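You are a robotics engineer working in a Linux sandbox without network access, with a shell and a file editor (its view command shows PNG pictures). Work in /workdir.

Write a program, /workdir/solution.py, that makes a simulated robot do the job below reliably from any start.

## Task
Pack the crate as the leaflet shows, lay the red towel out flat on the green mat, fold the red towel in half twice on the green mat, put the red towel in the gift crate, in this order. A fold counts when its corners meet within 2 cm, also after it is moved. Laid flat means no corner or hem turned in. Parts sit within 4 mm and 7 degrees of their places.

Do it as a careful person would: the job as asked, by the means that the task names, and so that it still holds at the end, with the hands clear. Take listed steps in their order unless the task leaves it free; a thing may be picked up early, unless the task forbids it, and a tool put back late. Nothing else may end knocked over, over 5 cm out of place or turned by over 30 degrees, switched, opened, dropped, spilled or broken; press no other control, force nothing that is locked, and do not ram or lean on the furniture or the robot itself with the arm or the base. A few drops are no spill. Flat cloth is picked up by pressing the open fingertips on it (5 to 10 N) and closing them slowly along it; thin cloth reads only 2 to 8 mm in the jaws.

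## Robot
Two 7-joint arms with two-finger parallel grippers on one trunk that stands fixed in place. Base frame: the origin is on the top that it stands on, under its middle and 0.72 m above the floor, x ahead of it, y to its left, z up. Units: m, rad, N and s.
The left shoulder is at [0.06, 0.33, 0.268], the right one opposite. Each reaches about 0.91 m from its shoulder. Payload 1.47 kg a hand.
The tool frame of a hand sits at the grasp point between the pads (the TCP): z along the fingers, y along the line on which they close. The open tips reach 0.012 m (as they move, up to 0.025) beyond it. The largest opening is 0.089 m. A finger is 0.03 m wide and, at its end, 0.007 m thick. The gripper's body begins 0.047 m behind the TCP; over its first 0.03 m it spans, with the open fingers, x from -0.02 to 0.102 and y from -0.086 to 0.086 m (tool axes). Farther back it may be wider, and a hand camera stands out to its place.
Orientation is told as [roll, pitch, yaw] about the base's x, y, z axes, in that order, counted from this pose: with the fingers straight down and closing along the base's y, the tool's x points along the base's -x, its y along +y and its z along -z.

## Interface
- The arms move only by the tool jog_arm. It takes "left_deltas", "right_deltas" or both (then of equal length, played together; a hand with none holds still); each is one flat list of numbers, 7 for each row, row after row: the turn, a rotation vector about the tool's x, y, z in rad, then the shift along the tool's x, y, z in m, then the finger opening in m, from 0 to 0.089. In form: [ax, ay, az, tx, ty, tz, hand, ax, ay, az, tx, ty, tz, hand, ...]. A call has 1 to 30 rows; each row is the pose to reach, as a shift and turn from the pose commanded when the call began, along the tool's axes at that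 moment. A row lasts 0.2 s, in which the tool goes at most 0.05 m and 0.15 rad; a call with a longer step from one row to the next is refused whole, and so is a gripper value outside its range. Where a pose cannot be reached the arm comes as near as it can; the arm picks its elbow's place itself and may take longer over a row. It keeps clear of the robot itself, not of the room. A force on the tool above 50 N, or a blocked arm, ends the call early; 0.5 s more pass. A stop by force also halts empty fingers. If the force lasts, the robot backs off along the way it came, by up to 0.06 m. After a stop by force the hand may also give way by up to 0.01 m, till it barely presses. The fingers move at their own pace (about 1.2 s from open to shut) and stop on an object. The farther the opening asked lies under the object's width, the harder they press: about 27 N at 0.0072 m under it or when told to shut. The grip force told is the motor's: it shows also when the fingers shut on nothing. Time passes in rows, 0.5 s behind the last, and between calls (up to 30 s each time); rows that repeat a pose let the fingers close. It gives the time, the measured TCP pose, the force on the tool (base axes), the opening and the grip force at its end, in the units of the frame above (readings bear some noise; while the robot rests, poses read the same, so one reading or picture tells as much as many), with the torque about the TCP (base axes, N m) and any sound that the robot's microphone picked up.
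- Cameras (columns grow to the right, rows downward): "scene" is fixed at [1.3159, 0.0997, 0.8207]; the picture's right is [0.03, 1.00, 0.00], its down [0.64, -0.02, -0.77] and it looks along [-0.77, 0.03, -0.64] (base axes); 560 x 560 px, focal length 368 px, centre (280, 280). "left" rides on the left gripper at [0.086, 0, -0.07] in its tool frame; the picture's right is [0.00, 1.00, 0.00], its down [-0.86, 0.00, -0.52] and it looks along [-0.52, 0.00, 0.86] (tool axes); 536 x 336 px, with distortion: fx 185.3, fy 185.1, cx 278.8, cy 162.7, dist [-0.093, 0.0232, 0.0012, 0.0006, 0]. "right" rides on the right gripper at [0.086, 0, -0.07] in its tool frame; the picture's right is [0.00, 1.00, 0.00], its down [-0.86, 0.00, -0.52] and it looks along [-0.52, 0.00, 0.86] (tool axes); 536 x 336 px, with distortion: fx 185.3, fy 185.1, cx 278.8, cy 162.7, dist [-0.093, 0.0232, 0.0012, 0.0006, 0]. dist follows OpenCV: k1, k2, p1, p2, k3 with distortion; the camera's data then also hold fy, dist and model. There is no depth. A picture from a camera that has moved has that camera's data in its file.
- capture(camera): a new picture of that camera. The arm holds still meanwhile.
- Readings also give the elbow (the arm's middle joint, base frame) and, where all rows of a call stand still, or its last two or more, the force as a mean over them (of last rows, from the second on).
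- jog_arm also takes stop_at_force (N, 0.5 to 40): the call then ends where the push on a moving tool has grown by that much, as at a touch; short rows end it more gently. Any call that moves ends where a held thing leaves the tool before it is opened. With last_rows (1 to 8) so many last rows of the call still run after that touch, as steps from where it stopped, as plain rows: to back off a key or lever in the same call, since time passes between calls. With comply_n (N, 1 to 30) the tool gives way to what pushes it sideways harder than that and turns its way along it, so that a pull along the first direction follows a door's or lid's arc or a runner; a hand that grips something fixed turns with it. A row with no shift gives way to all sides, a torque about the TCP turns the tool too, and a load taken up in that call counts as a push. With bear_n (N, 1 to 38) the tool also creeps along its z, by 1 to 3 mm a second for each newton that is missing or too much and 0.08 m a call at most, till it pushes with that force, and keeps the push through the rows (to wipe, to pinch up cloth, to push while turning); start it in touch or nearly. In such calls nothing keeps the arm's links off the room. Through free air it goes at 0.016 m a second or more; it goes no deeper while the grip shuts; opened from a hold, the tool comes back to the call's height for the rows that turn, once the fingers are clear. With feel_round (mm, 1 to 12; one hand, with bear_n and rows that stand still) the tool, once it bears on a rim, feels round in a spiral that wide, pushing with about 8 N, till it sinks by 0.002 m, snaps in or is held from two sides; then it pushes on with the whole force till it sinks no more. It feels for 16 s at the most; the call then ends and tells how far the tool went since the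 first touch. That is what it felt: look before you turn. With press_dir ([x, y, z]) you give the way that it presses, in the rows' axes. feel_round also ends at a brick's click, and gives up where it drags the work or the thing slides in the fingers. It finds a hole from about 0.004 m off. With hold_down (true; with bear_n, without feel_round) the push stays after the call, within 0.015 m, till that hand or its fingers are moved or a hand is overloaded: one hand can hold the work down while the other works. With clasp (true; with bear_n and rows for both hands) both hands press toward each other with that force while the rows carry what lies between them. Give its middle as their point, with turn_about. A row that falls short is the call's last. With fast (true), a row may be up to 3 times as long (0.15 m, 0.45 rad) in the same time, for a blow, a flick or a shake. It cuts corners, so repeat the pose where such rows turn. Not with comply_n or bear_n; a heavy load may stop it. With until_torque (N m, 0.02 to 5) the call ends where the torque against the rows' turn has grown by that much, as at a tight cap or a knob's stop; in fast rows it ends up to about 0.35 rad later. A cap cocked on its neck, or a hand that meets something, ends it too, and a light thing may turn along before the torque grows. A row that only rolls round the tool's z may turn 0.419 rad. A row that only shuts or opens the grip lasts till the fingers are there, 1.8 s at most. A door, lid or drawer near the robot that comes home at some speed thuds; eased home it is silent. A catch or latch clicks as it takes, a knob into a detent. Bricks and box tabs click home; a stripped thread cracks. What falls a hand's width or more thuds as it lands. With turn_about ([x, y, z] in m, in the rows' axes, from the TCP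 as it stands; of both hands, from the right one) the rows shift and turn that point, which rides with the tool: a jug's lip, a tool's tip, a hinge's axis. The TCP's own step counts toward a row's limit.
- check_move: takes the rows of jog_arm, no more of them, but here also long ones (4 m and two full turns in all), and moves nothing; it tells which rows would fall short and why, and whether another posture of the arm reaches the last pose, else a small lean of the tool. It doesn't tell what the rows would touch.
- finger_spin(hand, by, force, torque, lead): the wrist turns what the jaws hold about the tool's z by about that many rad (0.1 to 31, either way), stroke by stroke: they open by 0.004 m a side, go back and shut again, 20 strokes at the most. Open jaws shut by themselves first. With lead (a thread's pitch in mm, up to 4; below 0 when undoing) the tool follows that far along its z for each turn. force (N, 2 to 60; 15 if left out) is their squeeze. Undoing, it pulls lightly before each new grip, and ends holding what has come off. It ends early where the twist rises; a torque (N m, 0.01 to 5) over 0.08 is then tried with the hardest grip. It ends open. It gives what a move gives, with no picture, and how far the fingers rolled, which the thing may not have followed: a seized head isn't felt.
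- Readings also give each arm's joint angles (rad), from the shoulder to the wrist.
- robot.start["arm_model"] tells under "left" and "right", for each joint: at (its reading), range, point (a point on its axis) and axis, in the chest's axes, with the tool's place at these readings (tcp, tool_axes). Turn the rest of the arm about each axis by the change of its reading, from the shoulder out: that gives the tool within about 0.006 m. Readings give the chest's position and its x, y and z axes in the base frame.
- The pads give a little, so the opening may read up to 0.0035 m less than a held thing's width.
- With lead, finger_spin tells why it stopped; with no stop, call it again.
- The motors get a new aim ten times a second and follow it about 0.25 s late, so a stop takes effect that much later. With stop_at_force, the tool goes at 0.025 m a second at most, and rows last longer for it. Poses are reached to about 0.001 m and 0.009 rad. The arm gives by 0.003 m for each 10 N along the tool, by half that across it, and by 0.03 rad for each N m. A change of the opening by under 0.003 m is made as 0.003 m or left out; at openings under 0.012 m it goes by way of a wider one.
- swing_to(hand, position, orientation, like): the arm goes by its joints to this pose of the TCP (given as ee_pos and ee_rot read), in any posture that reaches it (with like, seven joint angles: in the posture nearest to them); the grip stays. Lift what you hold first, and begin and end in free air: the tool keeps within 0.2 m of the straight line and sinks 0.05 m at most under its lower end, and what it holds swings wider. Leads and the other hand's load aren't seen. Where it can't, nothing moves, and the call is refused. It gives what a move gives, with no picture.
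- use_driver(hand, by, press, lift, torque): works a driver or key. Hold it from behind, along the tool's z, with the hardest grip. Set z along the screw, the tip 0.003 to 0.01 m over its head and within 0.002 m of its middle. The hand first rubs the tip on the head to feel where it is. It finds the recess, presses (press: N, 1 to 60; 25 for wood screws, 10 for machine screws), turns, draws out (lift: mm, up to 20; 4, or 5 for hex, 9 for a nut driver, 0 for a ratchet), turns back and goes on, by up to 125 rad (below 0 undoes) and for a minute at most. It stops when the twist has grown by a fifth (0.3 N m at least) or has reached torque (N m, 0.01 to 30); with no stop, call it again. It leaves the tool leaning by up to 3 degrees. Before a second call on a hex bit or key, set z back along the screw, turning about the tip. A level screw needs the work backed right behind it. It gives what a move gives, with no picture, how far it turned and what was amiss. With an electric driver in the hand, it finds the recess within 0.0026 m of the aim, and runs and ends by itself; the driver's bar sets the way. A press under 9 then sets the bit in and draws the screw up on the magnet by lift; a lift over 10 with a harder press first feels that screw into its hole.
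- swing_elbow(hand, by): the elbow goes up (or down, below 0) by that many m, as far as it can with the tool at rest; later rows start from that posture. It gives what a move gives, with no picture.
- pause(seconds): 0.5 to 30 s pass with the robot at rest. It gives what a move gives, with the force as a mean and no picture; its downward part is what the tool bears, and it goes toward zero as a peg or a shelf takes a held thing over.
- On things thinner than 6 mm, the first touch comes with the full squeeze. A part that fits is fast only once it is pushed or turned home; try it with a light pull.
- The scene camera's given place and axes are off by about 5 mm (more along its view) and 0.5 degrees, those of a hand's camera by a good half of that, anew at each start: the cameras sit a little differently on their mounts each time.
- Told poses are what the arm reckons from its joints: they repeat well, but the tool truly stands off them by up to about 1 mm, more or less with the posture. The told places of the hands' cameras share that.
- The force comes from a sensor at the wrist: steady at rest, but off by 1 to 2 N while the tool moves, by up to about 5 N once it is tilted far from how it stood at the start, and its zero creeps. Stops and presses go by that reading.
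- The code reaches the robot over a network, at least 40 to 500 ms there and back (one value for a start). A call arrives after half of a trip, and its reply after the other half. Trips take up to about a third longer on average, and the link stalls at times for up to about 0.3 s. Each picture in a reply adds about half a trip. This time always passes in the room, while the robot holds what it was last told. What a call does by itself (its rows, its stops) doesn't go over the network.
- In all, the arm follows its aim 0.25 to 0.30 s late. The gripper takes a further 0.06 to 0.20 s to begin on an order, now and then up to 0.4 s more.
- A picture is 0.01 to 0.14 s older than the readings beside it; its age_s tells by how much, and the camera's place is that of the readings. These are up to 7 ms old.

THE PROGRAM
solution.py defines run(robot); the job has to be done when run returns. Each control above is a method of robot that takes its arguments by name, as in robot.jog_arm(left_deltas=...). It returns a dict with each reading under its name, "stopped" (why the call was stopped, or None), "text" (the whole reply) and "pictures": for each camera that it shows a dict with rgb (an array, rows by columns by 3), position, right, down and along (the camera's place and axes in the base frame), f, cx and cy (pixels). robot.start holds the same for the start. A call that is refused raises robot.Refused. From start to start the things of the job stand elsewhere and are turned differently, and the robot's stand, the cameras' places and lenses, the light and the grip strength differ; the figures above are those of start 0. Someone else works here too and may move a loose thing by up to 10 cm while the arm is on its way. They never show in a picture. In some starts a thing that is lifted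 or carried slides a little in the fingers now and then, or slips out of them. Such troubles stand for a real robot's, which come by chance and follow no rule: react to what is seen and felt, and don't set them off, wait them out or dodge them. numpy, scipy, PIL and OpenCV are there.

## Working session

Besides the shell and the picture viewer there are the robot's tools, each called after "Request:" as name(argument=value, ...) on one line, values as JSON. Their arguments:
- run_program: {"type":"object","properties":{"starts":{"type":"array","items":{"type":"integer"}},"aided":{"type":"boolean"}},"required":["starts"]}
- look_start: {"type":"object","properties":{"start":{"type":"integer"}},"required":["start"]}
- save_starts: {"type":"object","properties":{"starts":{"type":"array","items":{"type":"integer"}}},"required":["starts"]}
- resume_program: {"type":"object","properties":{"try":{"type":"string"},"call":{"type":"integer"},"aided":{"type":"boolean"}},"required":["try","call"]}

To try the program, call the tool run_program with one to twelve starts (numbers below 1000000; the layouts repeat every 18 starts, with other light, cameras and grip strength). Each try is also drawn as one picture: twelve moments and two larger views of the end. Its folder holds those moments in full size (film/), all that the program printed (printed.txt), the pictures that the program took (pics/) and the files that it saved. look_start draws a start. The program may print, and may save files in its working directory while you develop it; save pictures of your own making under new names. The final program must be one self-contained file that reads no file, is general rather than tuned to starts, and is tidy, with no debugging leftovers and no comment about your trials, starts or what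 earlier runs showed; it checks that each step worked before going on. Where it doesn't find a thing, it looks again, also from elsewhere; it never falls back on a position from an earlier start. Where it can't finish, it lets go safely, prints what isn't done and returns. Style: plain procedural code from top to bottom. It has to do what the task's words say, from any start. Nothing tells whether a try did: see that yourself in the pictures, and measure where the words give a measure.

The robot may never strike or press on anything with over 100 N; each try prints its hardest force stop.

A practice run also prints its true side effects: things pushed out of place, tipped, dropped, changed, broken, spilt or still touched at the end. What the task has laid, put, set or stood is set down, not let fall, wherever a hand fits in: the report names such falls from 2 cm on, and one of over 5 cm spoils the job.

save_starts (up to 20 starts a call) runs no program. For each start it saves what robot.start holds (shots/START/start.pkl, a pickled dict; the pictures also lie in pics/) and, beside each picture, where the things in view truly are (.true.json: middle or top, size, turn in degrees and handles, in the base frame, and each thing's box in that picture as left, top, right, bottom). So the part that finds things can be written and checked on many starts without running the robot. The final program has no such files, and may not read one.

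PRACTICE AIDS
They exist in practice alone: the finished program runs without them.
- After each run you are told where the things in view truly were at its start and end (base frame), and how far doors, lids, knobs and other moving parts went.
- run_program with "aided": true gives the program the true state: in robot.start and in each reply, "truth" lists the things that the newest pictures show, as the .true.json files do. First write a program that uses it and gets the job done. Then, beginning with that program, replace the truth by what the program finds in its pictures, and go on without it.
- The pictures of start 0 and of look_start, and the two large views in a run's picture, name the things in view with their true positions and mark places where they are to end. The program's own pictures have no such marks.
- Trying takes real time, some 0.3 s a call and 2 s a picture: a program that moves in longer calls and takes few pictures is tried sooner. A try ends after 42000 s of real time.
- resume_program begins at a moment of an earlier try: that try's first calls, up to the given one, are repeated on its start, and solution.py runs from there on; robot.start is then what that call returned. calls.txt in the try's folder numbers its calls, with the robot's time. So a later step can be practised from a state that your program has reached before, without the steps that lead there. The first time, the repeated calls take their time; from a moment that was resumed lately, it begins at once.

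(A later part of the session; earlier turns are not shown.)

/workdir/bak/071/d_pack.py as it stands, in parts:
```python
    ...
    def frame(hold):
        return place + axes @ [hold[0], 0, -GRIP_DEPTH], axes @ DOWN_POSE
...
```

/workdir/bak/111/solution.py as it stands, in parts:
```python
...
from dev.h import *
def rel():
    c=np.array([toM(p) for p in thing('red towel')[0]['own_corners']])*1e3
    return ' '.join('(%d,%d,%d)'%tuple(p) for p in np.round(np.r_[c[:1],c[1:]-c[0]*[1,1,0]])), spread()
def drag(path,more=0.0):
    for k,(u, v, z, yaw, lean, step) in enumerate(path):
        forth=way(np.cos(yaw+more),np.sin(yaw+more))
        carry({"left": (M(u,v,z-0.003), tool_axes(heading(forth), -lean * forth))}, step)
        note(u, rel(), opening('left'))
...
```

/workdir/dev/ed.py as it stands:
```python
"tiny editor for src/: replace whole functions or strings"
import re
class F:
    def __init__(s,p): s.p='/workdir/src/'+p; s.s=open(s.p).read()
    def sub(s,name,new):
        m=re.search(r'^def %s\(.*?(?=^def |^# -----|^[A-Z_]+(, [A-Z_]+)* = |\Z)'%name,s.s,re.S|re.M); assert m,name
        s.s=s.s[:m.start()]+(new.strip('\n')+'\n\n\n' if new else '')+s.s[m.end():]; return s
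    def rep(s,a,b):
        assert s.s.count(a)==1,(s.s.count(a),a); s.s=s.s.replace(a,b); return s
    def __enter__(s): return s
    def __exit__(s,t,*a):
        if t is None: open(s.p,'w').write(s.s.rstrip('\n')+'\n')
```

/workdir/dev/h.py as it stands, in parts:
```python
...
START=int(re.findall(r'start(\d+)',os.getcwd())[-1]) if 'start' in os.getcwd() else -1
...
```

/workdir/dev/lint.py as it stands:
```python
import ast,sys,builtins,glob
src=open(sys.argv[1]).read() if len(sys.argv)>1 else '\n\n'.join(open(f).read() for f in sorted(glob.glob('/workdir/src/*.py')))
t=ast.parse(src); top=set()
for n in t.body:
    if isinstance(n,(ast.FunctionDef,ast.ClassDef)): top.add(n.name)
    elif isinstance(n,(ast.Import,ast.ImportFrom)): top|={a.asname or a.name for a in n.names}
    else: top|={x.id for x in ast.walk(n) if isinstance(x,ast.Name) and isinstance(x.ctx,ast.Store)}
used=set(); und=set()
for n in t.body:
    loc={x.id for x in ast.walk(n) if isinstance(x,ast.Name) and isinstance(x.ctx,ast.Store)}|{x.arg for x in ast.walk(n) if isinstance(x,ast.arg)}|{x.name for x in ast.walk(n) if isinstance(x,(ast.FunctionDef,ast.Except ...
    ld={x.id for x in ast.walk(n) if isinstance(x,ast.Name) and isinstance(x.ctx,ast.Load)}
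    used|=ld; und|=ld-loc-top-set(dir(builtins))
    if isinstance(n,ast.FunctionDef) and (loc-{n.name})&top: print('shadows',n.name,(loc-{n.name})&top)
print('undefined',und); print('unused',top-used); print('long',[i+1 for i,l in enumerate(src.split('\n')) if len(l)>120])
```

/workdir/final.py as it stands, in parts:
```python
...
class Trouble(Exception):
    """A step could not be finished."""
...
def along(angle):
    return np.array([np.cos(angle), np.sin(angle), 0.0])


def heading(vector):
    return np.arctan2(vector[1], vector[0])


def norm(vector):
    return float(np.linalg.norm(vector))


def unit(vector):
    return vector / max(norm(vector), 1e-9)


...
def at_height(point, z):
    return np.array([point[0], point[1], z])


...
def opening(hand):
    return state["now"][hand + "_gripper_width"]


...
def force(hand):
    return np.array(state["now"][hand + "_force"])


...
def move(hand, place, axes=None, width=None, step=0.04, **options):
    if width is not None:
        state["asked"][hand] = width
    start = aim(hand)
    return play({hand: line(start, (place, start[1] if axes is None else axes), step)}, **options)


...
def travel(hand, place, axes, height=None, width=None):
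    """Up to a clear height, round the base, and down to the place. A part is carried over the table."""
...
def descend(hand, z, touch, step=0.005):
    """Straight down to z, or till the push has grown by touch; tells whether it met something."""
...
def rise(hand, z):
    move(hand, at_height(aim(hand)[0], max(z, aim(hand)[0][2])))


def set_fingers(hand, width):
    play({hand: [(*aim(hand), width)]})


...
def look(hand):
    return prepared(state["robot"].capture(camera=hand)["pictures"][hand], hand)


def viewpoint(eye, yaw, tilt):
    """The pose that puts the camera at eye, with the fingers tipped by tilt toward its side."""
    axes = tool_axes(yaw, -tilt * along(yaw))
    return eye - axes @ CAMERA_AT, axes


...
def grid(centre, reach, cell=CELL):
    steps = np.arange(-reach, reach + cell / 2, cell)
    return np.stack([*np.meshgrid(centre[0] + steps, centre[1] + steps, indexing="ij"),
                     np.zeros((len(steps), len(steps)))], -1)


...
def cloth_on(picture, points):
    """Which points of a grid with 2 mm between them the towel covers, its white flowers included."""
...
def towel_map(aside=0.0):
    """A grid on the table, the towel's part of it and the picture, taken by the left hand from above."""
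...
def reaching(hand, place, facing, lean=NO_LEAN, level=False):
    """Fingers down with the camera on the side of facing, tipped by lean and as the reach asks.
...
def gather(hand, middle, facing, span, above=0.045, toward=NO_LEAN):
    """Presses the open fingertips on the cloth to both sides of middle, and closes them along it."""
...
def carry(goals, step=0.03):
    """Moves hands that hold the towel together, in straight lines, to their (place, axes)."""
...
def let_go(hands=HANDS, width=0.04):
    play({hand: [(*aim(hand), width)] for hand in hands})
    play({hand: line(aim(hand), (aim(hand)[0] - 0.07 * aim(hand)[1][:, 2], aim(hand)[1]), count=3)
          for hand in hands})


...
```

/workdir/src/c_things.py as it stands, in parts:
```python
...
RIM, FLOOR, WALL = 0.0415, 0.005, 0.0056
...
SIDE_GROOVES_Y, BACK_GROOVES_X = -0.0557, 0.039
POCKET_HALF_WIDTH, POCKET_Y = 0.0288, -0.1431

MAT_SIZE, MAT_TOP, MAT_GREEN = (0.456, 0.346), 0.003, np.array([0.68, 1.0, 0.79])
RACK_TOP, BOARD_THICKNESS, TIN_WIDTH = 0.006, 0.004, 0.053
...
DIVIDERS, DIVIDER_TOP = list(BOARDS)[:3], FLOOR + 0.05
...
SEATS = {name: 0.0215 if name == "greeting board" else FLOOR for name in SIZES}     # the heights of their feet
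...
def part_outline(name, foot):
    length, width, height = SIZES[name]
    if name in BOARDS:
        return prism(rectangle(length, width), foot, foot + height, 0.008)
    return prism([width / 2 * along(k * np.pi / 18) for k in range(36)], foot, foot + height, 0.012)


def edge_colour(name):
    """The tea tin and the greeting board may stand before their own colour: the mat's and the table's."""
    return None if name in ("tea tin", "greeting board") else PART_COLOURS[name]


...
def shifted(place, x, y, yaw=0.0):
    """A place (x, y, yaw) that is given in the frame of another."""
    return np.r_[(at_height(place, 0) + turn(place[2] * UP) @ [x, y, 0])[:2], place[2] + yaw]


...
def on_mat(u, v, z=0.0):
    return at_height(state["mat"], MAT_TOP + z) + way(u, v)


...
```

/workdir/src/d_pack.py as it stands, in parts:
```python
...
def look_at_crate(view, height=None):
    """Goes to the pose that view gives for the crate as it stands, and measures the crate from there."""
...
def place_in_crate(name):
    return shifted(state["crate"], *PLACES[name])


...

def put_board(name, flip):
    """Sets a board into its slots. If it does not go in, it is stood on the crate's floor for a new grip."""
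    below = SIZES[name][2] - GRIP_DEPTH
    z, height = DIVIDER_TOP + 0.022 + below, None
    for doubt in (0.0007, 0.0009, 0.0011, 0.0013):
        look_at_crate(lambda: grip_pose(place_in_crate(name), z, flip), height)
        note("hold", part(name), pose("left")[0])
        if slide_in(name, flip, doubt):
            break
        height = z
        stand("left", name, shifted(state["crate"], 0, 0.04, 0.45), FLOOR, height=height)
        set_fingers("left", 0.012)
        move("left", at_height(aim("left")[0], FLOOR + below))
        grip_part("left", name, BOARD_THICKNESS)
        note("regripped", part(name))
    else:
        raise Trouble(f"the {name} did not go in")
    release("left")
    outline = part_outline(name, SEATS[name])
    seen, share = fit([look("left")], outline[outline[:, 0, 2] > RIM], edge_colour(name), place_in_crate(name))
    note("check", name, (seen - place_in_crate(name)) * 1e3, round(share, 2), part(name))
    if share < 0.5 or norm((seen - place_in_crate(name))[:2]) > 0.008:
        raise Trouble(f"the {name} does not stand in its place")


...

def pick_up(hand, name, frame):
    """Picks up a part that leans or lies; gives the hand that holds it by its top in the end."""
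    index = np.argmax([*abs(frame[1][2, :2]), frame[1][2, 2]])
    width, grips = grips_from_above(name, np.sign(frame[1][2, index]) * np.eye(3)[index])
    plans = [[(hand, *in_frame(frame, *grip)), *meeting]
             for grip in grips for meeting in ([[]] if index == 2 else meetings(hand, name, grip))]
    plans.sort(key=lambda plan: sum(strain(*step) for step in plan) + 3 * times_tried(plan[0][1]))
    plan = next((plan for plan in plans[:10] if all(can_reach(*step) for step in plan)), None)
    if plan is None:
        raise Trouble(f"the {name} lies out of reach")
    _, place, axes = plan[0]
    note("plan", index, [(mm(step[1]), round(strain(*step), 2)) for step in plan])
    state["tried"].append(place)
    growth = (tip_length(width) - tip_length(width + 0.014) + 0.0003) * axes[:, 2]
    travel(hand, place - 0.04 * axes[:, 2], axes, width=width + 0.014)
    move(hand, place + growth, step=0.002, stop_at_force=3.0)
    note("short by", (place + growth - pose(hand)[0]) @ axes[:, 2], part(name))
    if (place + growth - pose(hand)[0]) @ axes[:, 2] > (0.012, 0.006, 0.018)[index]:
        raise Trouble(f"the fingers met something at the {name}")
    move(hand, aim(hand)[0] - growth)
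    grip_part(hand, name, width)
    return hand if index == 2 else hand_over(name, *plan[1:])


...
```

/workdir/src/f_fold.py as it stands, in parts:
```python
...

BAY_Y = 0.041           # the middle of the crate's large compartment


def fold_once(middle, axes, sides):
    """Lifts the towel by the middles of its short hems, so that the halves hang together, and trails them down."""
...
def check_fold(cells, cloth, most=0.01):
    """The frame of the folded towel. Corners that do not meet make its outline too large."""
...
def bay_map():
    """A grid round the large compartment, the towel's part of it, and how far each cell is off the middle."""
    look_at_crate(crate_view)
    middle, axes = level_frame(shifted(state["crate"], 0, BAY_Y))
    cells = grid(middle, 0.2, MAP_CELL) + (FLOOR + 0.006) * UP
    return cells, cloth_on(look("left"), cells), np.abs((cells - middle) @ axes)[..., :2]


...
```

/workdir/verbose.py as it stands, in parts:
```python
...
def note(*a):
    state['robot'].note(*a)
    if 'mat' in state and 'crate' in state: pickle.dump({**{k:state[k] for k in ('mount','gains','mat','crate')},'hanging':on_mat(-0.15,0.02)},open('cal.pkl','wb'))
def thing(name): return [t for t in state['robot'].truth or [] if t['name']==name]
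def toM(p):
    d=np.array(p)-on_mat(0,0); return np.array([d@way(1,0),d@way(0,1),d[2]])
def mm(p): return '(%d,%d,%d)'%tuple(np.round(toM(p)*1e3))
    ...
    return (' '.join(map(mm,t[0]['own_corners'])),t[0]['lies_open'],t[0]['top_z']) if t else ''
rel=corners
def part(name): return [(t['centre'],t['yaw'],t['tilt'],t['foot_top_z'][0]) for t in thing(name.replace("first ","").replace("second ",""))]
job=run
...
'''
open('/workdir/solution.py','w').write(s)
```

```bash
cd /workdir; mkdir -p bak/132; cp src/*.py bak/132/; cat > /tmp/e.py <<'EOF'
import sys; sys.path.insert(0,'dev')
from ed import F
with F('d_pack.py') as f:
    f.rep('''    outline = part_outline(name, SEATS[name])
    seen, share = fit([look("left")], outline[outline[:, 0, 2] > RIM], edge_colour(name), place_in_crate(name))
    note("check", name, (seen - place_in_crate(name)) * 1e3, round(share, 2), part(name))
    if share < 0.5 or norm((seen - place_in_crate(name))[:2]) > 0.008:
        raise''','''    if not stands_in_place(name):
        raise''')
    f.rep('''def put_board(name, flip):''','''def stands_in_place(name):
    """Looks at a board from over its edge and, while that leaves a doubt, from its sides."""
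    outline, place, over = part_outline(name, SEATS[name]), place_in_crate(name), aim("left")[0]
    shown = False
    for aside in (0.0, -0.05, 0.05):
        move("left", over + aside * along(place[2] + np.pi / 2))
        seen, share = fit([look("left")], outline[outline[:, 0, 2] > RIM], edge_colour(name), place)
        note("check", name, aside, (seen - place) * 1e3, round(share, 2), part(name))
        if share > 0.5 and norm((seen - place)[:2]) < 0.008:
            shown = True
            if name in DIVIDERS:
                return True
    return shown


def put_board(name, flip):''')
    f.rep('''def pick_up(hand, name, frame):''','''def slide_clear(hand, middle):
    """Draws a board that lies flat toward open ground, with the fingertips on it."""
    goal = min(at_height(shifted(state["crate"], 0, BAY_Y), 0), on_mat(-0.1, -0.1), key=lambda spot: norm(spot - middle))
    travel(hand, middle + 0.075 * UP, aim(hand)[1], aim(hand)[0][2] + 0.02)
    set_fingers(hand, 0.008)
    descend(hand, middle[2], 3.0, step=0.003)
    move(hand, aim(hand)[0] + 0.03 * unit(at_height(goal - middle, 0)), step=0.003, bear_n=3.0)


def pick_up(hand, name, frame):''')
    f.rep('''(0.012, 0.006, 0.018)[index]:
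''','''(0.012, 0.006, 0.018)[index]:
        if index == 1:
            slide_clear(hand, frame[0])
''')
    f.rep('shifted(state["crate"], 0, 0.04, 0.45)','shifted(state["crate"], 0, BAY_Y, 0.45)')
with F('f_fold.py') as f:
    f.rep('''BAY_Y = 0.041           # the middle of the crate's large compartment


''','')
with F('c_things.py') as f:
    f.rep('''POCKET_HALF_WIDTH, POCKET_Y = 0.0288, -0.1431
''','''POCKET_HALF_WIDTH, POCKET_Y = 0.0288, -0.1431
BAY_Y = 0.041           # the middle of the large compartment
''')
EOF
python /tmp/e.py
python - <<'EOF'
s=open('/workdir/verbose.py').read()
s=s.replace("open('/workdir/solution.py','w').write(s)","if len(sys.argv)>2: s+='\\nimport os,re\\nSTART=int((re.findall(r\"start(\\\\d+)\",os.getcwd()) or [0])[-1])\\n'+open(sys.argv[2]).read()\nopen('/workdir/solution.py','w').write(s)")
s=s.replace("rel=corners\n","""def rel():
    t=thing('red towel')
    if not t: return ''
    c=np.array([toM(p) for p in t[0]['own_corners']])*1e3; c=c[np.argsort(ORDER)] if ORDER else c
    return ' '.join('(%d,%d,%d)'%tuple(p) for p in np.round(np.r_[c[:1],c[1:]-c[0]*[1,1,0]])), round(max(norm(a-b) for a in c for b in c)), t[0]['top_z']
ORDER=[]
""")
s=s.replace("    state['robot'].note(*a)\n","""    state['robot'].note(*a)
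    if a[0]=='FLAT' and thing('red towel'): ORDER[:]=[{(0,0):0,(0,1):1,(1,1):2,(1,0):3}[(int(toM(p)[0]>0),int(toM(p)[1]>0.03))] for p in thing('red towel')[0]['own_corners']]
""")
open('/workdir/verbose.py','w').write(s)
EOF
cat > dev/extra.py <<'EOF'
def see(tag):
    look("left"); note("SEE", tag, rel(), opening("left"))
def clamp_fold(depth, span):
    middle, (out, far), sides = check_fold(*towel_map(-0.1)[:2])
    edge = middle + sides[0] / 2 * out
    travel("left", *viewpoint(at_height(edge, 0.2) + 0.05 * far, heading(-far), 0.1), 0.1, OPEN)
    cells = grid(edge, 0.1, MAP_CELL) + (MAT_TOP + 0.006) * UP
    band = (np.abs((cells - edge) @ np.c_[out, far]) < (0.016, 0.025)).all(-1)
    seen = edge + (cloth_on(look("left"), cells)[band].mean() - 0.5) * 0.032 * out
    note("edge", mm(edge), mm(seen), depth, span)
    gather("left", seen - depth * out, far, span, toward=-out)
    see("clamped")
    return opening("left") > 0.003
def stow():
    look_at_crate(crate_view)
    for bite in [(0.008, 0.03), (0.013, 0.042), (0.018, 0.052), (0.022, 0.06)][START % 2 == 0:]:
        if clamp_fold(*bite):
            break
        let_go(["left"], 0.03)
    else:
        raise Trouble("the folded towel was not caught by all its layers")
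    for x, z, lean, step in ((0.295, 0.06, 0.1, 0.02), (0.185, 0.095, 0.25, 0.02), (0.065, 0.095, 0.25, 0.015), (0.02, 0.0875, 0.25, 0.012),
                             (-0.025, 0.08, 0.25, 0.012), (-0.072, 0.06, 0.1, 0.01), (-0.085, 0.046, 0.0, 0.008)):
        place, yaw = at_height(shifted(state["crate"], x, BAY_Y), z), state["crate"][2]
        carry({"left": (place, reaching("left", place, along(yaw + np.pi / 2), lean * along(yaw)))}, step)
        see(x)
    let_go(["left"], 0.036)
    see("free")
    cells, cloth, off = bay_map()
    if not cloth.any() or (off[cloth] > (0.122, 0.1)).any(1).mean() > 0.01:
        raise Trouble("the towel does not lie in the crate")
    middle, (out, far), sides = check_fold(cells, cloth, (0.013, 0.018))
    if thing("red towel"):
        axes = reaching("left", at_height(middle, 0.03), far)
        def at(u, z): return at_height(middle + u * out + 0.025 * far, z + 0.025)
        travel("left", at(0.085, 0.06), axes, 0.1, 0.0)
        move("left", at(0.085, FLOOR + 0.012), step=0.01)
        move("left", at(-0.088, FLOOR + 0.010), step=0.008)
        note("force", force("left"))
        rise("left", 0.13)
        see("stroked")
        bay_map()
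ATTEMPTS = 1
EOF
python verbose.py 52 dev/extra.py; python dev/lint.py solution.py | grep -v shadows | head; python -c "
import importlib.util,sys
sp=importlib.util.spec_from_file_location('s','/workdir/solution.py'); m=importlib.util.module_from_spec(sp); sp.loader.exec_module(m); print(m.START, m.ATTEMPTS)"
```

```text
undefined set()
unused {'_'}
long [1256, 2006, 2121, 2132, 2136, 2143, 2144, 2156, 2158, 2164, 2190]
0 1
```

Request:
run_program(starts=[1008,1010,1011,1012,1013,1014,1015,1016,1017,1018,1020,1021], aided=true)

```text
start 1008: the program ran to its end; ended at 906 s after 491 calls; force stops 0; side effects: none; picture: runs/133_start1008/film.png
truly, at the start (base frame, m): long divider middle [0.544, 0.056, 0.031], turned -135.0 degrees; short divider middle [0.47, 0.067, 0.031], turned -135.0 degrees; short divider middle [0.428, 0.11, 0.031], turned -135.0 degrees; greeting board middle [0.527, 0.166, 0.049], turned 135.0 degrees; tea tin middle [0.68, 0.007, 0.035], turned -120.0 degrees; candle tin middle [0.754, 0.131, 0.031], turned 161.0 degrees; cocoa tin middle [0.668, 0.228, 0.033], turned 122.0 degrees; red towel middle [0.336, 0.376, 0.029], its own corners [[0.353, 0.35, 0.004], [0.265, 0.429, 0.004], [0.355, 0.317, 0.061], [0.426, 0.279, 0.004]], 21% lying open; green mat top [0.29, 0.368, 0.003], turned 135.0 degrees; gift crate leaflet middle [0.383, -0.144, 0.133], turned 133.0 degrees
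truly, at the end (base frame, m): long divider middle [-0.002, 0.618, 0.03], turned -45.0 degrees; short divider middle [0.002, 0.566, 0.03], turned -134.0 degrees; short divider middle [-0.053, 0.621, 0.03], turned -135.0 degrees; greeting board middle [-0.062, 0.556, 0.065], turned -45.0 degrees; tea tin middle [0.028, 0.533, 0.04], turned 39.0 degrees; candle tin middle [-0.029, 0.588, 0.036], turned -52.0 degrees; cocoa tin middle [-0.086, 0.646, 0.038], turned -93.0 degrees; red towel middle [0.062, 0.689, 0.009], its own corners [[0.175, 0.657, 0.01], [0.176, 0.66, 0.007], [0.176, 0.659, 0.006], [0.165, 0.681, 0.018]], 27% lying open; green mat top [0.29, 0.368, 0.003], turned 135.0 degrees; gift crate top [0.067, 0.686, 0.005], turned 135.0 degrees; gift crate leaflet middle [0.383, -0.144, 0.133], turned 133.0 degrees; gift crate middle [0.035, 0.654, 0.021], turned 135.0 degrees

start 1010: the program ran to its end; ended at 1237 s after 604 calls; force stops 0; side effects: none; picture: runs/133_start1010/film.png
truly, at the start (base frame, m): long divider middle [0.544, 0.056, 0.031], turned -135.0 degrees; short divider middle [0.47, 0.067, 0.031], turned -135.0 degrees; short divider middle [0.428, 0.11, 0.031], turned -135.0 degrees; greeting board middle [0.527, 0.166, 0.049], turned 135.0 degrees; tea tin middle [0.655, 0.223, 0.035], turned 138.0 degrees; candle tin middle [0.712, 0.157, 0.031], turned -137.0 degrees; cocoa tin middle [0.63, -0.013, 0.033], turned -48.0 degrees; red towel middle [0.321, 0.337, 0.024], its own corners [[0.337, 0.36, 0.01], [0.214, 0.341, 0.004], [0.396, 0.326, 0.04], [0.473, 0.302, 0.004]], 24% lying open; green mat top [0.29, 0.368, 0.003], turned 135.0 degrees; gift crate top [0.064, 0.686, 0.005], turned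 135.0 degrees; gift crate leaflet middle [0.38, -0.133, 0.133], turned 132.0 degrees
truly, at the end (base frame, m): long divider middle [-0.004, 0.618, 0.03], turned -45.0 degrees; short divider middle [0.0, 0.566, 0.03], turned -135.0 degrees; short divider middle [-0.056, 0.621, 0.03], turned -135.0 degrees; greeting board middle [-0.065, 0.556, 0.065], turned -45.0 degrees; tea tin middle [0.024, 0.533, 0.04], turned -62.0 degrees; candle tin middle [-0.031, 0.589, 0.036], turned 13.0 degrees; cocoa tin middle [-0.088, 0.645, 0.038], turned 117.0 degrees; red towel middle [0.063, 0.685, 0.008], its own corners [[0.175, 0.653, 0.012], [0.176, 0.654, 0.009], [0.176, 0.655, 0.006], [0.167, 0.671, 0.019]], 26% lying open; green mat top [0.29, 0.368, 0.003], turned 135.0 degrees; gift crate top [0.064, 0.686, 0.005], turned 135.0 degrees; gift crate middle [0.032, 0.654, 0.021], turned 135.0 degrees; gift crate leaflet middle [0.38, -0.133, 0.133], turned 132.0 degrees
Once more: the right hand did not get hold of the towel
Once more: the right hand did not get hold of the towel

start 1011: the program ran to its end; ended at 1352 s after 578 calls; force stops 1, the hardest at 57 N; side effects: gc towel is still touched; picture: runs/133_start1011/film.png
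truly, at the start (base frame, m): long divider middle [0.544, 0.056, 0.031], turned -135.0 degrees; short divider middle [0.47, 0.067, 0.031], turned -135.0 degrees; short divider middle [0.428, 0.11, 0.031], turned -135.0 degrees; greeting board middle [0.527, 0.166, 0.049], turned 135.0 degrees; tea tin middle [0.704, 0.18, 0.035], turned 71.0 degrees; candle tin middle [0.596, 0.281, 0.031], turned -21.0 degrees; cocoa tin middle [0.632, 0.0, 0.033], turned 160.0 degrees; red towel middle [0.345, 0.393, 0.025], its own corners [[0.369, 0.409, 0.005], [0.255, 0.412, 0.004], [0.386, 0.334, 0.051], [0.486, 0.324, 0.004]], 22% lying open; green mat top [0.29, 0.368, 0.003], turned 135.0 degrees; gift crate top [0.064, 0.686, 0.005], turned 135.0 degrees; gift crate leaflet middle [0.363, -0.118, 0.133], turned 138.0 degrees
truly, at the end (base frame, m): long divider middle [-0.005, 0.624, 0.03], turned -42.0 degrees; short divider middle [0.001, 0.573, 0.03], turned -132.0 degrees; short divider middle [-0.057, 0.624, 0.03], turned -132.0 degrees; greeting board middle [-0.062, 0.559, 0.065], turned -42.0 degrees; tea tin middle [0.027, 0.54, 0.04], turned -139.0 degrees; candle tin middle [-0.031, 0.593, 0.036], turned 122.0 degrees; cocoa tin middle [-0.091, 0.647, 0.038], turned -33.0 degrees; red towel middle [0.378, 0.418, 0.056], its own corners [[0.271, 0.589, 0.005], [0.513, 0.283, 0.004], [0.486, 0.251, 0.004], [0.226, 0.548, 0.008]], 30% lying open; green mat top [0.29, 0.368, 0.003], turned 135.0 degrees; gift crate top [0.059, 0.695, 0.005], turned 138.0 degrees; gift crate middle [0.029, 0.662, 0.021], turned 138.0 degrees; gift crate leaflet middle [0.363, -0.118, 0.133], turned 138.0 degrees
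Once more: the towel could not be carried on
CRASH TimeoutError('practice time is up')

start 1012: the program ran to its end; ended at 1335 s after 635 calls; force stops 0; side effects: gc towel is still touched; picture: runs/133_start1012/film.png
truly, at the start (base frame, m): long divider middle [0.544, 0.056, 0.031], turned -135.0 degrees; short divider middle [0.47, 0.067, 0.031], turned -135.0 degrees; short divider middle [0.428, 0.11, 0.031], turned -135.0 degrees; greeting board middle [0.527, 0.166, 0.049], turned 135.0 degrees; tea tin middle [0.633, 0.214, 0.035], turned 68.0 degrees; candle tin middle [0.66, 0.045, 0.031], turned -8.0 degrees; cocoa tin middle [0.594, 0.297, 0.033], turned 142.0 degrees; red towel middle [0.341, 0.31, 0.024], its own corners [[0.371, 0.285, 0.006], [0.25, 0.334, 0.004], [0.396, 0.256, 0.041], [0.481, 0.24, 0.004]], 23% lying open; green mat top [0.29, 0.368, 0.003], turned 135.0 degrees; gift crate leaflet middle [0.378, -0.112, 0.133], turned 135.0 degrees
truly, at the end (base frame, m): long divider middle [-0.004, 0.619, 0.03], turned -45.0 degrees; short divider middle [0.0, 0.567, 0.03], turned -135.0 degrees; short divider middle [-0.055, 0.622, 0.03], turned -135.0 degrees; greeting board middle [-0.066, 0.556, 0.065], turned -45.0 degrees; tea tin middle [0.023, 0.534, 0.04], turned -116.0 degrees; candle tin middle [-0.032, 0.591, 0.036], turned 151.0 degrees; cocoa tin middle [-0.088, 0.647, 0.038], turned -80.0 degrees; red towel middle [0.402, 0.409, 0.226], its own corners [[0.318, 0.53, 0.11], [0.466, 0.244, 0.107], [0.506, 0.258, 0.338], [0.38, 0.519, 0.338]], 19% lying open; green mat top [0.29, 0.368, 0.003], turned 135.0 degrees; gift crate top [0.064, 0.686, 0.005], turned 135.0 degrees
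Once more: the towel hangs in a bunch
CRASH TimeoutError('practice time is up')

start 1013: the program ran to its end; ended at 437 s after 431 calls; force stops 0; side effects: none; picture: runs/133_start1013/film.png
truly, at the start (base frame, m): long divider middle [0.544, 0.056, 0.031], turned -135.0 degrees; short divider middle [0.47, 0.067, 0.031], turned -135.0 degrees; short divider middle [0.428, 0.11, 0.031], turned -135.0 degrees; greeting board middle [0.527, 0.166, 0.049], turned 135.0 degrees; tea tin middle [0.586, -0.022, 0.035], turned -142.0 degrees; candle tin middle [0.58, 0.261, 0.031], turned -117.0 degrees; cocoa tin middle [0.718, 0.091, 0.033], turned 60.0 degrees; red towel middle [0.299, 0.305, 0.024], its own corners [[0.327, 0.315, 0.004], [0.226, 0.309, 0.004], [0.358, 0.266, 0.037], [0.448, 0.267, 0.004]], 23% lying open; green mat top [0.29, 0.368, 0.003], turned 135.0 degrees; gift crate top [0.064, 0.686, 0.005], turned 135.0 degrees; gift crate leaflet middle [0.391, -0.132, 0.133], turned 136.0 degrees
truly, at the end (base frame, m): long divider middle [-0.004, 0.617, 0.03], turned -45.0 degrees; short divider middle [-0.001, 0.565, 0.03], turned -135.0 degrees; short divider middle [-0.056, 0.62, 0.03], turned -135.0 degrees; greeting board middle [0.527, 0.166, 0.049], turned 135.0 degrees; tea tin middle [0.536, -0.08, 0.026], turned 133.0 degrees; candle tin middle [0.58, 0.261, 0.031], turned -117.0 degrees; cocoa tin middle [0.718, 0.091, 0.033], turned 60.0 degrees; red towel middle [0.299, 0.305, 0.024], its own corners [[0.327, 0.315, 0.004], [0.226, 0.309, 0.004], [0.358, 0.266, 0.037], [0.448, 0.267, 0.004]], 23% lying open; green mat top [0.29, 0.368, 0.003], turned 135.0 degrees; gift crate top [0.064, 0.685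, 0.005], turned 135.0 degrees; gift crate middle [0.032, 0.653, 0.021], turned 135.0 degrees; gift crate leaflet middle [0.391, -0.132, 0.133], turned 136.0 degrees
Once more: stopped in row 5 (left hand): the held thing left the tool; the commanded pose is now the measured one
Once more: the tea tin lies out of reach
Once more: the tea tin lies out of reach
Once more: the tea tin lies out of reach
Once more: the tea tin lies out of reach
Once more: the tea tin lies out of reach
Once more: the tea tin lies out of reach
Once more: the tea tin lies out of reach
Once more: the tea tin lies out of reach
Not done: packing the crate, and spreading, folding and packing the towel (the tea tin lies out of reach).

start 1014: the program ran to its end; ended at 999 s after 494 calls; force stops 0; side effects: none; picture: runs/133_start1014/film.png
truly, at the start (base frame, m): long divider middle [0.544, 0.056, 0.031], turned -135.0 degrees; short divider middle [0.47, 0.067, 0.031], turned -135.0 degrees; short divider middle [0.428, 0.11, 0.031], turned -135.0 degrees; greeting board middle [0.527, 0.166, 0.049], turned 135.0 degrees; tea tin middle [0.659, 0.205, 0.035], turned 63.0 degrees; candle tin middle [0.732, 0.087, 0.031], turned -92.0 degrees; cocoa tin middle [0.581, 0.294, 0.033], turned 139.0 degrees; red towel middle [0.275, 0.424, 0.024], its own corners [[0.296, 0.447, 0.008], [0.186, 0.438, 0.004], [0.331, 0.379, 0.041], [0.411, 0.383, 0.004]], 23% lying open; green mat top [0.29, 0.368, 0.003], turned 135.0 degrees; gift crate top [0.064, 0.686, 0.005], turned 135.0 degrees; gift crate leaflet middle [0.354, -0.123, 0.133], turned 142.0 degrees
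truly, at the end (base frame, m): long divider middle [-0.004, 0.618, 0.03], turned -45.0 degrees; short divider middle [-0.001, 0.567, 0.03], turned -135.0 degrees; short divider middle [-0.056, 0.622, 0.03], turned -135.0 degrees; greeting board middle [-0.065, 0.558, 0.065], turned -45.0 degrees; tea tin middle [0.024, 0.532, 0.04], turned -151.0 degrees; candle tin middle [-0.032, 0.591, 0.036], turned 61.0 degrees; cocoa tin middle [-0.088, 0.645, 0.038], turned -82.0 degrees; red towel middle [0.063, 0.685, 0.009], its own corners [[0.173, 0.652, 0.006], [0.17, 0.671, 0.016], [0.176, 0.657, 0.014], [0.17, 0.647, 0.012]], 27% lying open; green mat top [0.29, 0.368, 0.003], turned 135.0 degrees; gift crate top [0.065, 0.686, 0.005], turned 135.0 degrees; gift crate middle [0.033, 0.655, 0.021], turned 135.0 degrees; gift crate leaflet middle [0.354, -0.123, 0.133], turned 142.0 degrees

start 1015: the program ran to its end; ended at 1649 s after 789 calls; force stops 0; side effects: none; picture: runs/133_start1015/film.png
truly, at the start (base frame, m): long divider middle [0.65, -0.345, 0.031], turned 180.0 degrees; short divider middle [0.58, -0.285, 0.031], turned 180.0 degrees; short divider middle [0.58, -0.225, 0.031], turned 180.0 degrees; greeting board middle [0.69, -0.255, 0.049], turned 90.0 degrees; tea tin middle [0.806, -0.333, 0.035], turned 111.0 degrees; candle tin middle [0.635, -0.418, 0.031], turned 14.0 degrees; cocoa tin middle [0.758, -0.226, 0.033], turned 87.0 degrees; red towel middle [0.648, 0.08, 0.027], its own corners [[0.683, 0.072, 0.004], [0.615, 0.154, 0.004], [0.63, 0.007, 0.049], [0.678, -0.069, 0.004]], 21% lying open; green mat top [0.665, 0.055, 0.003], turned 90.0 degrees; gift crate top [0.73, 0.44, 0.005], turned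 90.0 degrees; gift crate leaflet middle [0.432, -0.325, 0.136], turned 89.0 degrees; square stamp middle [0.26, 0.47, 0.016], turned -78.0 degrees
truly, at the end (base frame, m): long divider middle [0.635, 0.439, 0.03], turned 90.0 degrees; short divider middle [0.6, 0.4, 0.03], turned 180.0 degrees; short divider middle [0.6, 0.479, 0.03], turned 180.0 degrees; greeting board middle [0.545, 0.44, 0.065], turned -90.0 degrees; tea tin middle [0.593, 0.36, 0.04], turned 149.0 degrees; candle tin middle [0.593, 0.441, 0.036], turned 62.0 degrees; cocoa tin middle [0.592, 0.52, 0.038], turned 117.0 degrees; red towel middle [0.558, 0.215, 0.021], its own corners [[0.541, 0.246, 0.022], [0.559, 0.265, 0.005], [0.614, 0.178, 0.005], [0.603, 0.239, 0.024]], 14% lying open; green mat top [0.665, 0.055, 0.003], turned 90.0 degrees; gift crate top [0.73, 0.44, 0.005], turned 90.0 degrees; gift crate leaflet middle [0.427, -0.328, 0.136], turned 92.0 degrees; round stamp middle [0.26, 0.63, 0.016], turned -90.0 degrees; folded blue t-shirt middle [0.083, 0.553, 0.031], turned -89.0 degrees; oblong stamp middle [0.26, 0.55, 0.016], turned -20.0 degrees; folded blue t-shirt middle [0.094, 0.546, 0.01], turned -91.0 degrees
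Once more: stopped in row 4 (right hand): the held thing left the tool; the commanded pose is now the measured one
Once more: stopped in row 5 (left hand): the held thing left the tool; the commanded pose is now the measured one
Once more: stopped in row 15 (left hand): the held thing left the tool; the commanded pose is now the measured one
Once more: stopped in row 18 (left hand): the held thing left the tool; the commanded pose is now the measured one
Once more: the left arm does not reach that far
Once more: the left arm does not reach that far
Once more: the left arm does not reach that far
Once more: the left arm does not reach that far
Once more: the left arm does not reach that far
Once more: the left arm does not reach that far
Once more: the left arm does not reach that far
Once more: the left arm does not reach that far
Once more: the left arm does not reach that far
Once more: the left arm does not reach that far
Once more: the left arm does not reach that far
Once more: the left arm does not reach that far
Once more: the left arm does not reach that far
Once more: the left arm does not reach that far
With the towel: the towel could not be laid flat
Not done: spreading, folding and packing the towel (the towel did not come to lie folded in the crate).

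start 1016: the program ran to its end; ended at 1003 s after 482 calls; force stops 0; side effects: none; picture: runs/133_start1016/film.png
truly, at the start (base frame, m): long divider middle [0.544, 0.056, 0.031], turned -135.0 degrees; short divider middle [0.47, 0.067, 0.031], turned -135.0 degrees; short divider middle [0.428, 0.11, 0.031], turned -135.0 degrees; greeting board middle [0.527, 0.166, 0.049], turned 135.0 degrees; tea tin middle [0.624, 0.257, 0.035], turned -10.0 degrees; candle tin middle [0.757, 0.058, 0.031], turned -79.0 degrees; cocoa tin middle [0.55, -0.033, 0.033], turned 14.0 degrees; red towel middle [0.258, 0.347, 0.027], its own corners [[0.285, 0.37, 0.005], [0.183, 0.369, 0.004], [0.299, 0.282, 0.043], [0.373, 0.28, 0.004]], 21% lying open; green mat top [0.29, 0.368, 0.003], turned 135.0 degrees; gift crate leaflet middle [0.374, -0.138, 0.133], turned 139.0 degrees
truly, at the end (base frame, m): long divider middle [-0.004, 0.618, 0.03], turned -45.0 degrees; short divider middle [-0.001, 0.567, 0.03], turned -135.0 degrees; short divider middle [-0.056, 0.622, 0.03], turned -135.0 degrees; greeting board middle [-0.065, 0.557, 0.065], turned -45.0 degrees; tea tin middle [0.025, 0.532, 0.04], turned 131.0 degrees; candle tin middle [-0.031, 0.589, 0.036], turned 108.0 degrees; cocoa tin middle [-0.089, 0.646, 0.038], turned -176.0 degrees; red towel middle [0.108, 0.646, 0.016], its own corners [[0.188, 0.644, 0.022], [0.175, 0.632, 0.007], [0.177, 0.638, 0.016], [0.177, 0.636, 0.017]], 20% lying open; green mat top [0.29, 0.368, 0.003], turned 135.0 degrees; gift crate top [0.064, 0.686, 0.005], turned 135.0 degrees; gift crate middle [0.032, 0.655, 0.021], turned 135.0 degrees; gift crate leaflet middle [0.374, -0.138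, 0.133], turned 139.0 degrees
Once more: the candle tin is not where it was

start 1017: the program ran to its end; ended at 1132 s after 589 calls; force stops 0; side effects: none; picture: runs/133_start1017/film.png
truly, at the start (base frame, m): long divider middle [0.544, 0.056, 0.031], turned -135.0 degrees; short divider middle [0.47, 0.067, 0.031], turned -135.0 degrees; short divider middle [0.428, 0.11, 0.031], turned -135.0 degrees; greeting board middle [0.527, 0.166, 0.049], turned 135.0 degrees; tea tin middle [0.614, 0.022, 0.035], turned -127.0 degrees; candle tin middle [0.75, 0.1, 0.031], turned 111.0 degrees; cocoa tin middle [0.626, 0.264, 0.033], turned -144.0 degrees; red towel middle [0.357, 0.331, 0.022], its own corners [[0.366, 0.36, 0.01], [0.264, 0.35, 0.004], [0.426, 0.299, 0.045], [0.482, 0.302, 0.004]], 24% lying open; green mat top [0.29, 0.368, 0.003], turned 135.0 degrees; gift crate top [0.064, 0.686, 0.005], turned 135.0 degrees; gift crate leaflet middle [0.344, -0.117, 0.133], turned 139.0 degrees
truly, at the end (base frame, m): long divider middle [-0.003, 0.618, 0.03], turned 135.0 degrees; short divider middle [0.0, 0.566, 0.03], turned -135.0 degrees; short divider middle [-0.055, 0.621, 0.03], turned -135.0 degrees; greeting board middle [-0.066, 0.556, 0.065], turned -45.0 degrees; tea tin middle [0.024, 0.533, 0.04], turned 36.0 degrees; candle tin middle [-0.032, 0.59, 0.036], turned -95.0 degrees; cocoa tin middle [-0.089, 0.646, 0.038], turned -1.0 degrees; red towel middle [0.064, 0.691, 0.01], its own corners [[0.131, 0.712, 0.018], [0.176, 0.669, 0.006], [0.178, 0.667, 0.008], [0.174, 0.661, 0.014]], 27% lying open; green mat top [0.29, 0.368, 0.003], turned 135.0 degrees; gift crate top [0.065, 0.686, 0.005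], turned 135.0 degrees; gift crate middle [0.033, 0.654, 0.021], turned 135.0 degrees; gift crate leaflet middle [0.344, -0.117, 0.133], turned 139.0 degrees
Once more: stopped in row 7 (left hand): the held thing left the tool; the commanded pose is now the measured one
Once more: the right arm does not reach that far
Once more: the long divider did not go in

start 1018: the program ran to its end; ended at 1146 s after 532 calls; force stops 0; side effects: none; picture: runs/133_start1018/film.png
truly, at the start (base frame, m): long divider middle [0.544, 0.056, 0.031], turned -135.0 degrees; short divider middle [0.47, 0.067, 0.031], turned -135.0 degrees; short divider middle [0.428, 0.11, 0.031], turned -135.0 degrees; greeting board middle [0.527, 0.166, 0.049], turned 135.0 degrees; tea tin middle [0.698, 0.023, 0.035], turned -17.0 degrees; candle tin middle [0.696, 0.172, 0.031], turned -133.0 degrees; cocoa tin middle [0.628, 0.218, 0.033], turned 141.0 degrees; red towel middle [0.251, 0.411, 0.026], its own corners [[0.287, 0.428, 0.011], [0.181, 0.509, 0.004], [0.306, 0.351, 0.048], [0.359, 0.316, 0.004]], 22% lying open; green mat top [0.29, 0.368, 0.003], turned 135.0 degrees; gift crate top [0.064, 0.686, 0.005], turned 135.0 degrees; gift crate leaflet middle [0.331, -0.102, 0.133], turned 136.0 degrees
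truly, at the end (base frame, m): long divider middle [-0.003, 0.618, 0.03], turned 135.0 degrees; short divider middle [0.001, 0.566, 0.03], turned -135.0 degrees; short divider middle [-0.055, 0.621, 0.03], turned -135.0 degrees; greeting board middle [-0.065, 0.555, 0.065], turned -45.0 degrees; tea tin middle [0.025, 0.533, 0.04], turned -126.0 degrees; candle tin middle [-0.031, 0.588, 0.036], turned 17.0 degrees; cocoa tin middle [-0.087, 0.643, 0.038], turned -72.0 degrees; red towel middle [0.391, 0.295, 0.008], its own corners [[0.498, 0.265, 0.006], [0.483, 0.248, 0.007], [0.511, 0.283, 0.005], [0.5, 0.262, 0.004]], 28% lying open; green mat top [0.29, 0.368, 0.003], turned 135.0 degrees; gift crate top [0.065, 0.686, 0.005], turned 135.0 degrees; gift crate middle [0.033, 0.654, 0.021], turned 135.0 degrees; gift crate leaflet middle [0.335, -0.105, 0.133], turned 135.0 degrees
Once more: stopped in row 20 (left hand): the held thing left the tool; the commanded pose is now the measured one
With the towel: the corners of the folded towel do not meet
Not done: spreading, folding and packing the towel (the towel did not come to lie folded in the crate).

start 1020: the program ran to its end; ended at 919 s after 412 calls; force stops 0; side effects: none; picture: runs/133_start1020/film.png
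truly, at the start (base frame, m): long divider middle [0.544, 0.057, 0.031], turned -135.0 degrees; short divider middle [0.47, 0.067, 0.031], turned -135.0 degrees; short divider middle [0.428, 0.11, 0.031], turned -135.0 degrees; greeting board middle [0.527, 0.166, 0.049], turned 135.0 degrees; tea tin middle [0.547, -0.038, 0.035], turned 168.0 degrees; candle tin middle [0.695, 0.024, 0.031], turned 128.0 degrees; cocoa tin middle [0.612, 0.247, 0.033], turned -96.0 degrees; red towel middle [0.29, 0.319, 0.024], its own corners [[0.32, 0.336, 0.004], [0.21, 0.337, 0.004], [0.337, 0.259, 0.027], [0.419, 0.233, 0.004]], 23% lying open; green mat top [0.29, 0.368, 0.003], turned 135.0 degrees; gift crate top [0.064, 0.686, 0.005], turned 135.0 degrees; gift crate leaflet middle [0.379, -0.135, 0.133], turned 139.0 degrees
truly, at the end (base frame, m): long divider middle [-0.004, 0.617, 0.03], turned -45.0 degrees; short divider middle [-0.001, 0.566, 0.03], turned -135.0 degrees; short divider middle [-0.056, 0.621, 0.03], turned -135.0 degrees; greeting board middle [-0.066, 0.556, 0.065], turned -45.0 degrees; tea tin middle [0.023, 0.534, 0.04], turned -18.0 degrees; candle tin middle [-0.032, 0.589, 0.036], turned -72.0 degrees; cocoa tin middle [-0.088, 0.646, 0.038], turned 52.0 degrees; red towel middle [0.058, 0.689, 0.009], its own corners [[0.165, 0.679, 0.013], [0.168, 0.656, 0.006], [0.165, 0.654, 0.01], [0.16, 0.644, 0.01]], 28% lying open; green mat top [0.29, 0.368, 0.003], turned 135.0 degrees; gift crate top [0.064, 0.686, 0.005], turned 135.0 degrees; gift crate middle [0.032, 0.654, 0.021], turned 135.0 degrees; gift crate leaflet middle [0.379, -0.135, 0.133], turned 139.0 degrees

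start 1021: the program ran to its end; ended at 1330 s after 636 calls; force stops 0; side effects: none; picture: runs/133_start1021/film.png
truly, at the start (base frame, m): long divider middle [0.544, 0.056, 0.031], turned -135.0 degrees; short divider middle [0.47, 0.067, 0.031], turned -135.0 degrees; short divider middle [0.428, 0.11, 0.031], turned -135.0 degrees; greeting board middle [0.527, 0.166, 0.049], turned 135.0 degrees; tea tin middle [0.661, 0.059, 0.035], turned -73.0 degrees; candle tin middle [0.694, 0.203, 0.031], turned -126.0 degrees; cocoa tin middle [0.61, 0.27, 0.033], turned -108.0 degrees; red towel middle [0.269, 0.386, 0.025], its own corners [[0.279, 0.375, 0.004], [0.181, 0.463, 0.009], [0.311, 0.311, 0.047], [0.346, 0.314, 0.004]], 20% lying open; green mat top [0.29, 0.368, 0.003], turned 135.0 degrees; gift crate top [0.064, 0.686, 0.005], turned 135.0 degrees; gift crate leaflet middle [0.409, -0.148, 0.133], turned 136.0 degrees
truly, at the end (base frame, m): long divider middle [-0.005, 0.618, 0.03], turned -45.0 degrees; short divider middle [-0.001, 0.567, 0.03], turned -135.0 degrees; short divider middle [-0.056, 0.622, 0.03], turned -135.0 degrees; greeting board middle [-0.068, 0.556, 0.065], turned -45.0 degrees; tea tin middle [0.023, 0.534, 0.04], turned 85.0 degrees; candle tin middle [-0.033, 0.587, 0.036], turned 18.0 degrees; cocoa tin middle [-0.089, 0.646, 0.038], turned 32.0 degrees; red towel middle [0.293, 0.403, 0.013], its own corners [[0.458, 0.296, 0.008], [0.236, 0.54, 0.018], [0.2, 0.547, 0.007], [0.358, 0.239, 0.034]], 39% lying open; green mat top [0.29, 0.368, 0.003], turned 135.0 degrees; gift crate top [0.064, 0.686, 0.005], turned 135.0 degrees; gift crate leaflet middle [0.409, -0.148, 0.133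], turned 136.0 degrees; gift crate middle [0.032, 0.654, 0.021], turned 135.0 degrees
Once more: the right hand did not get hold of the towel
Once more: the left hand did not get hold of the towel
Once more: the towel could not be carried on
With the towel: the towel could not be laid flat
Not done: spreading, folding and packing the towel (the towel did not come to lie folded in the crate).
```

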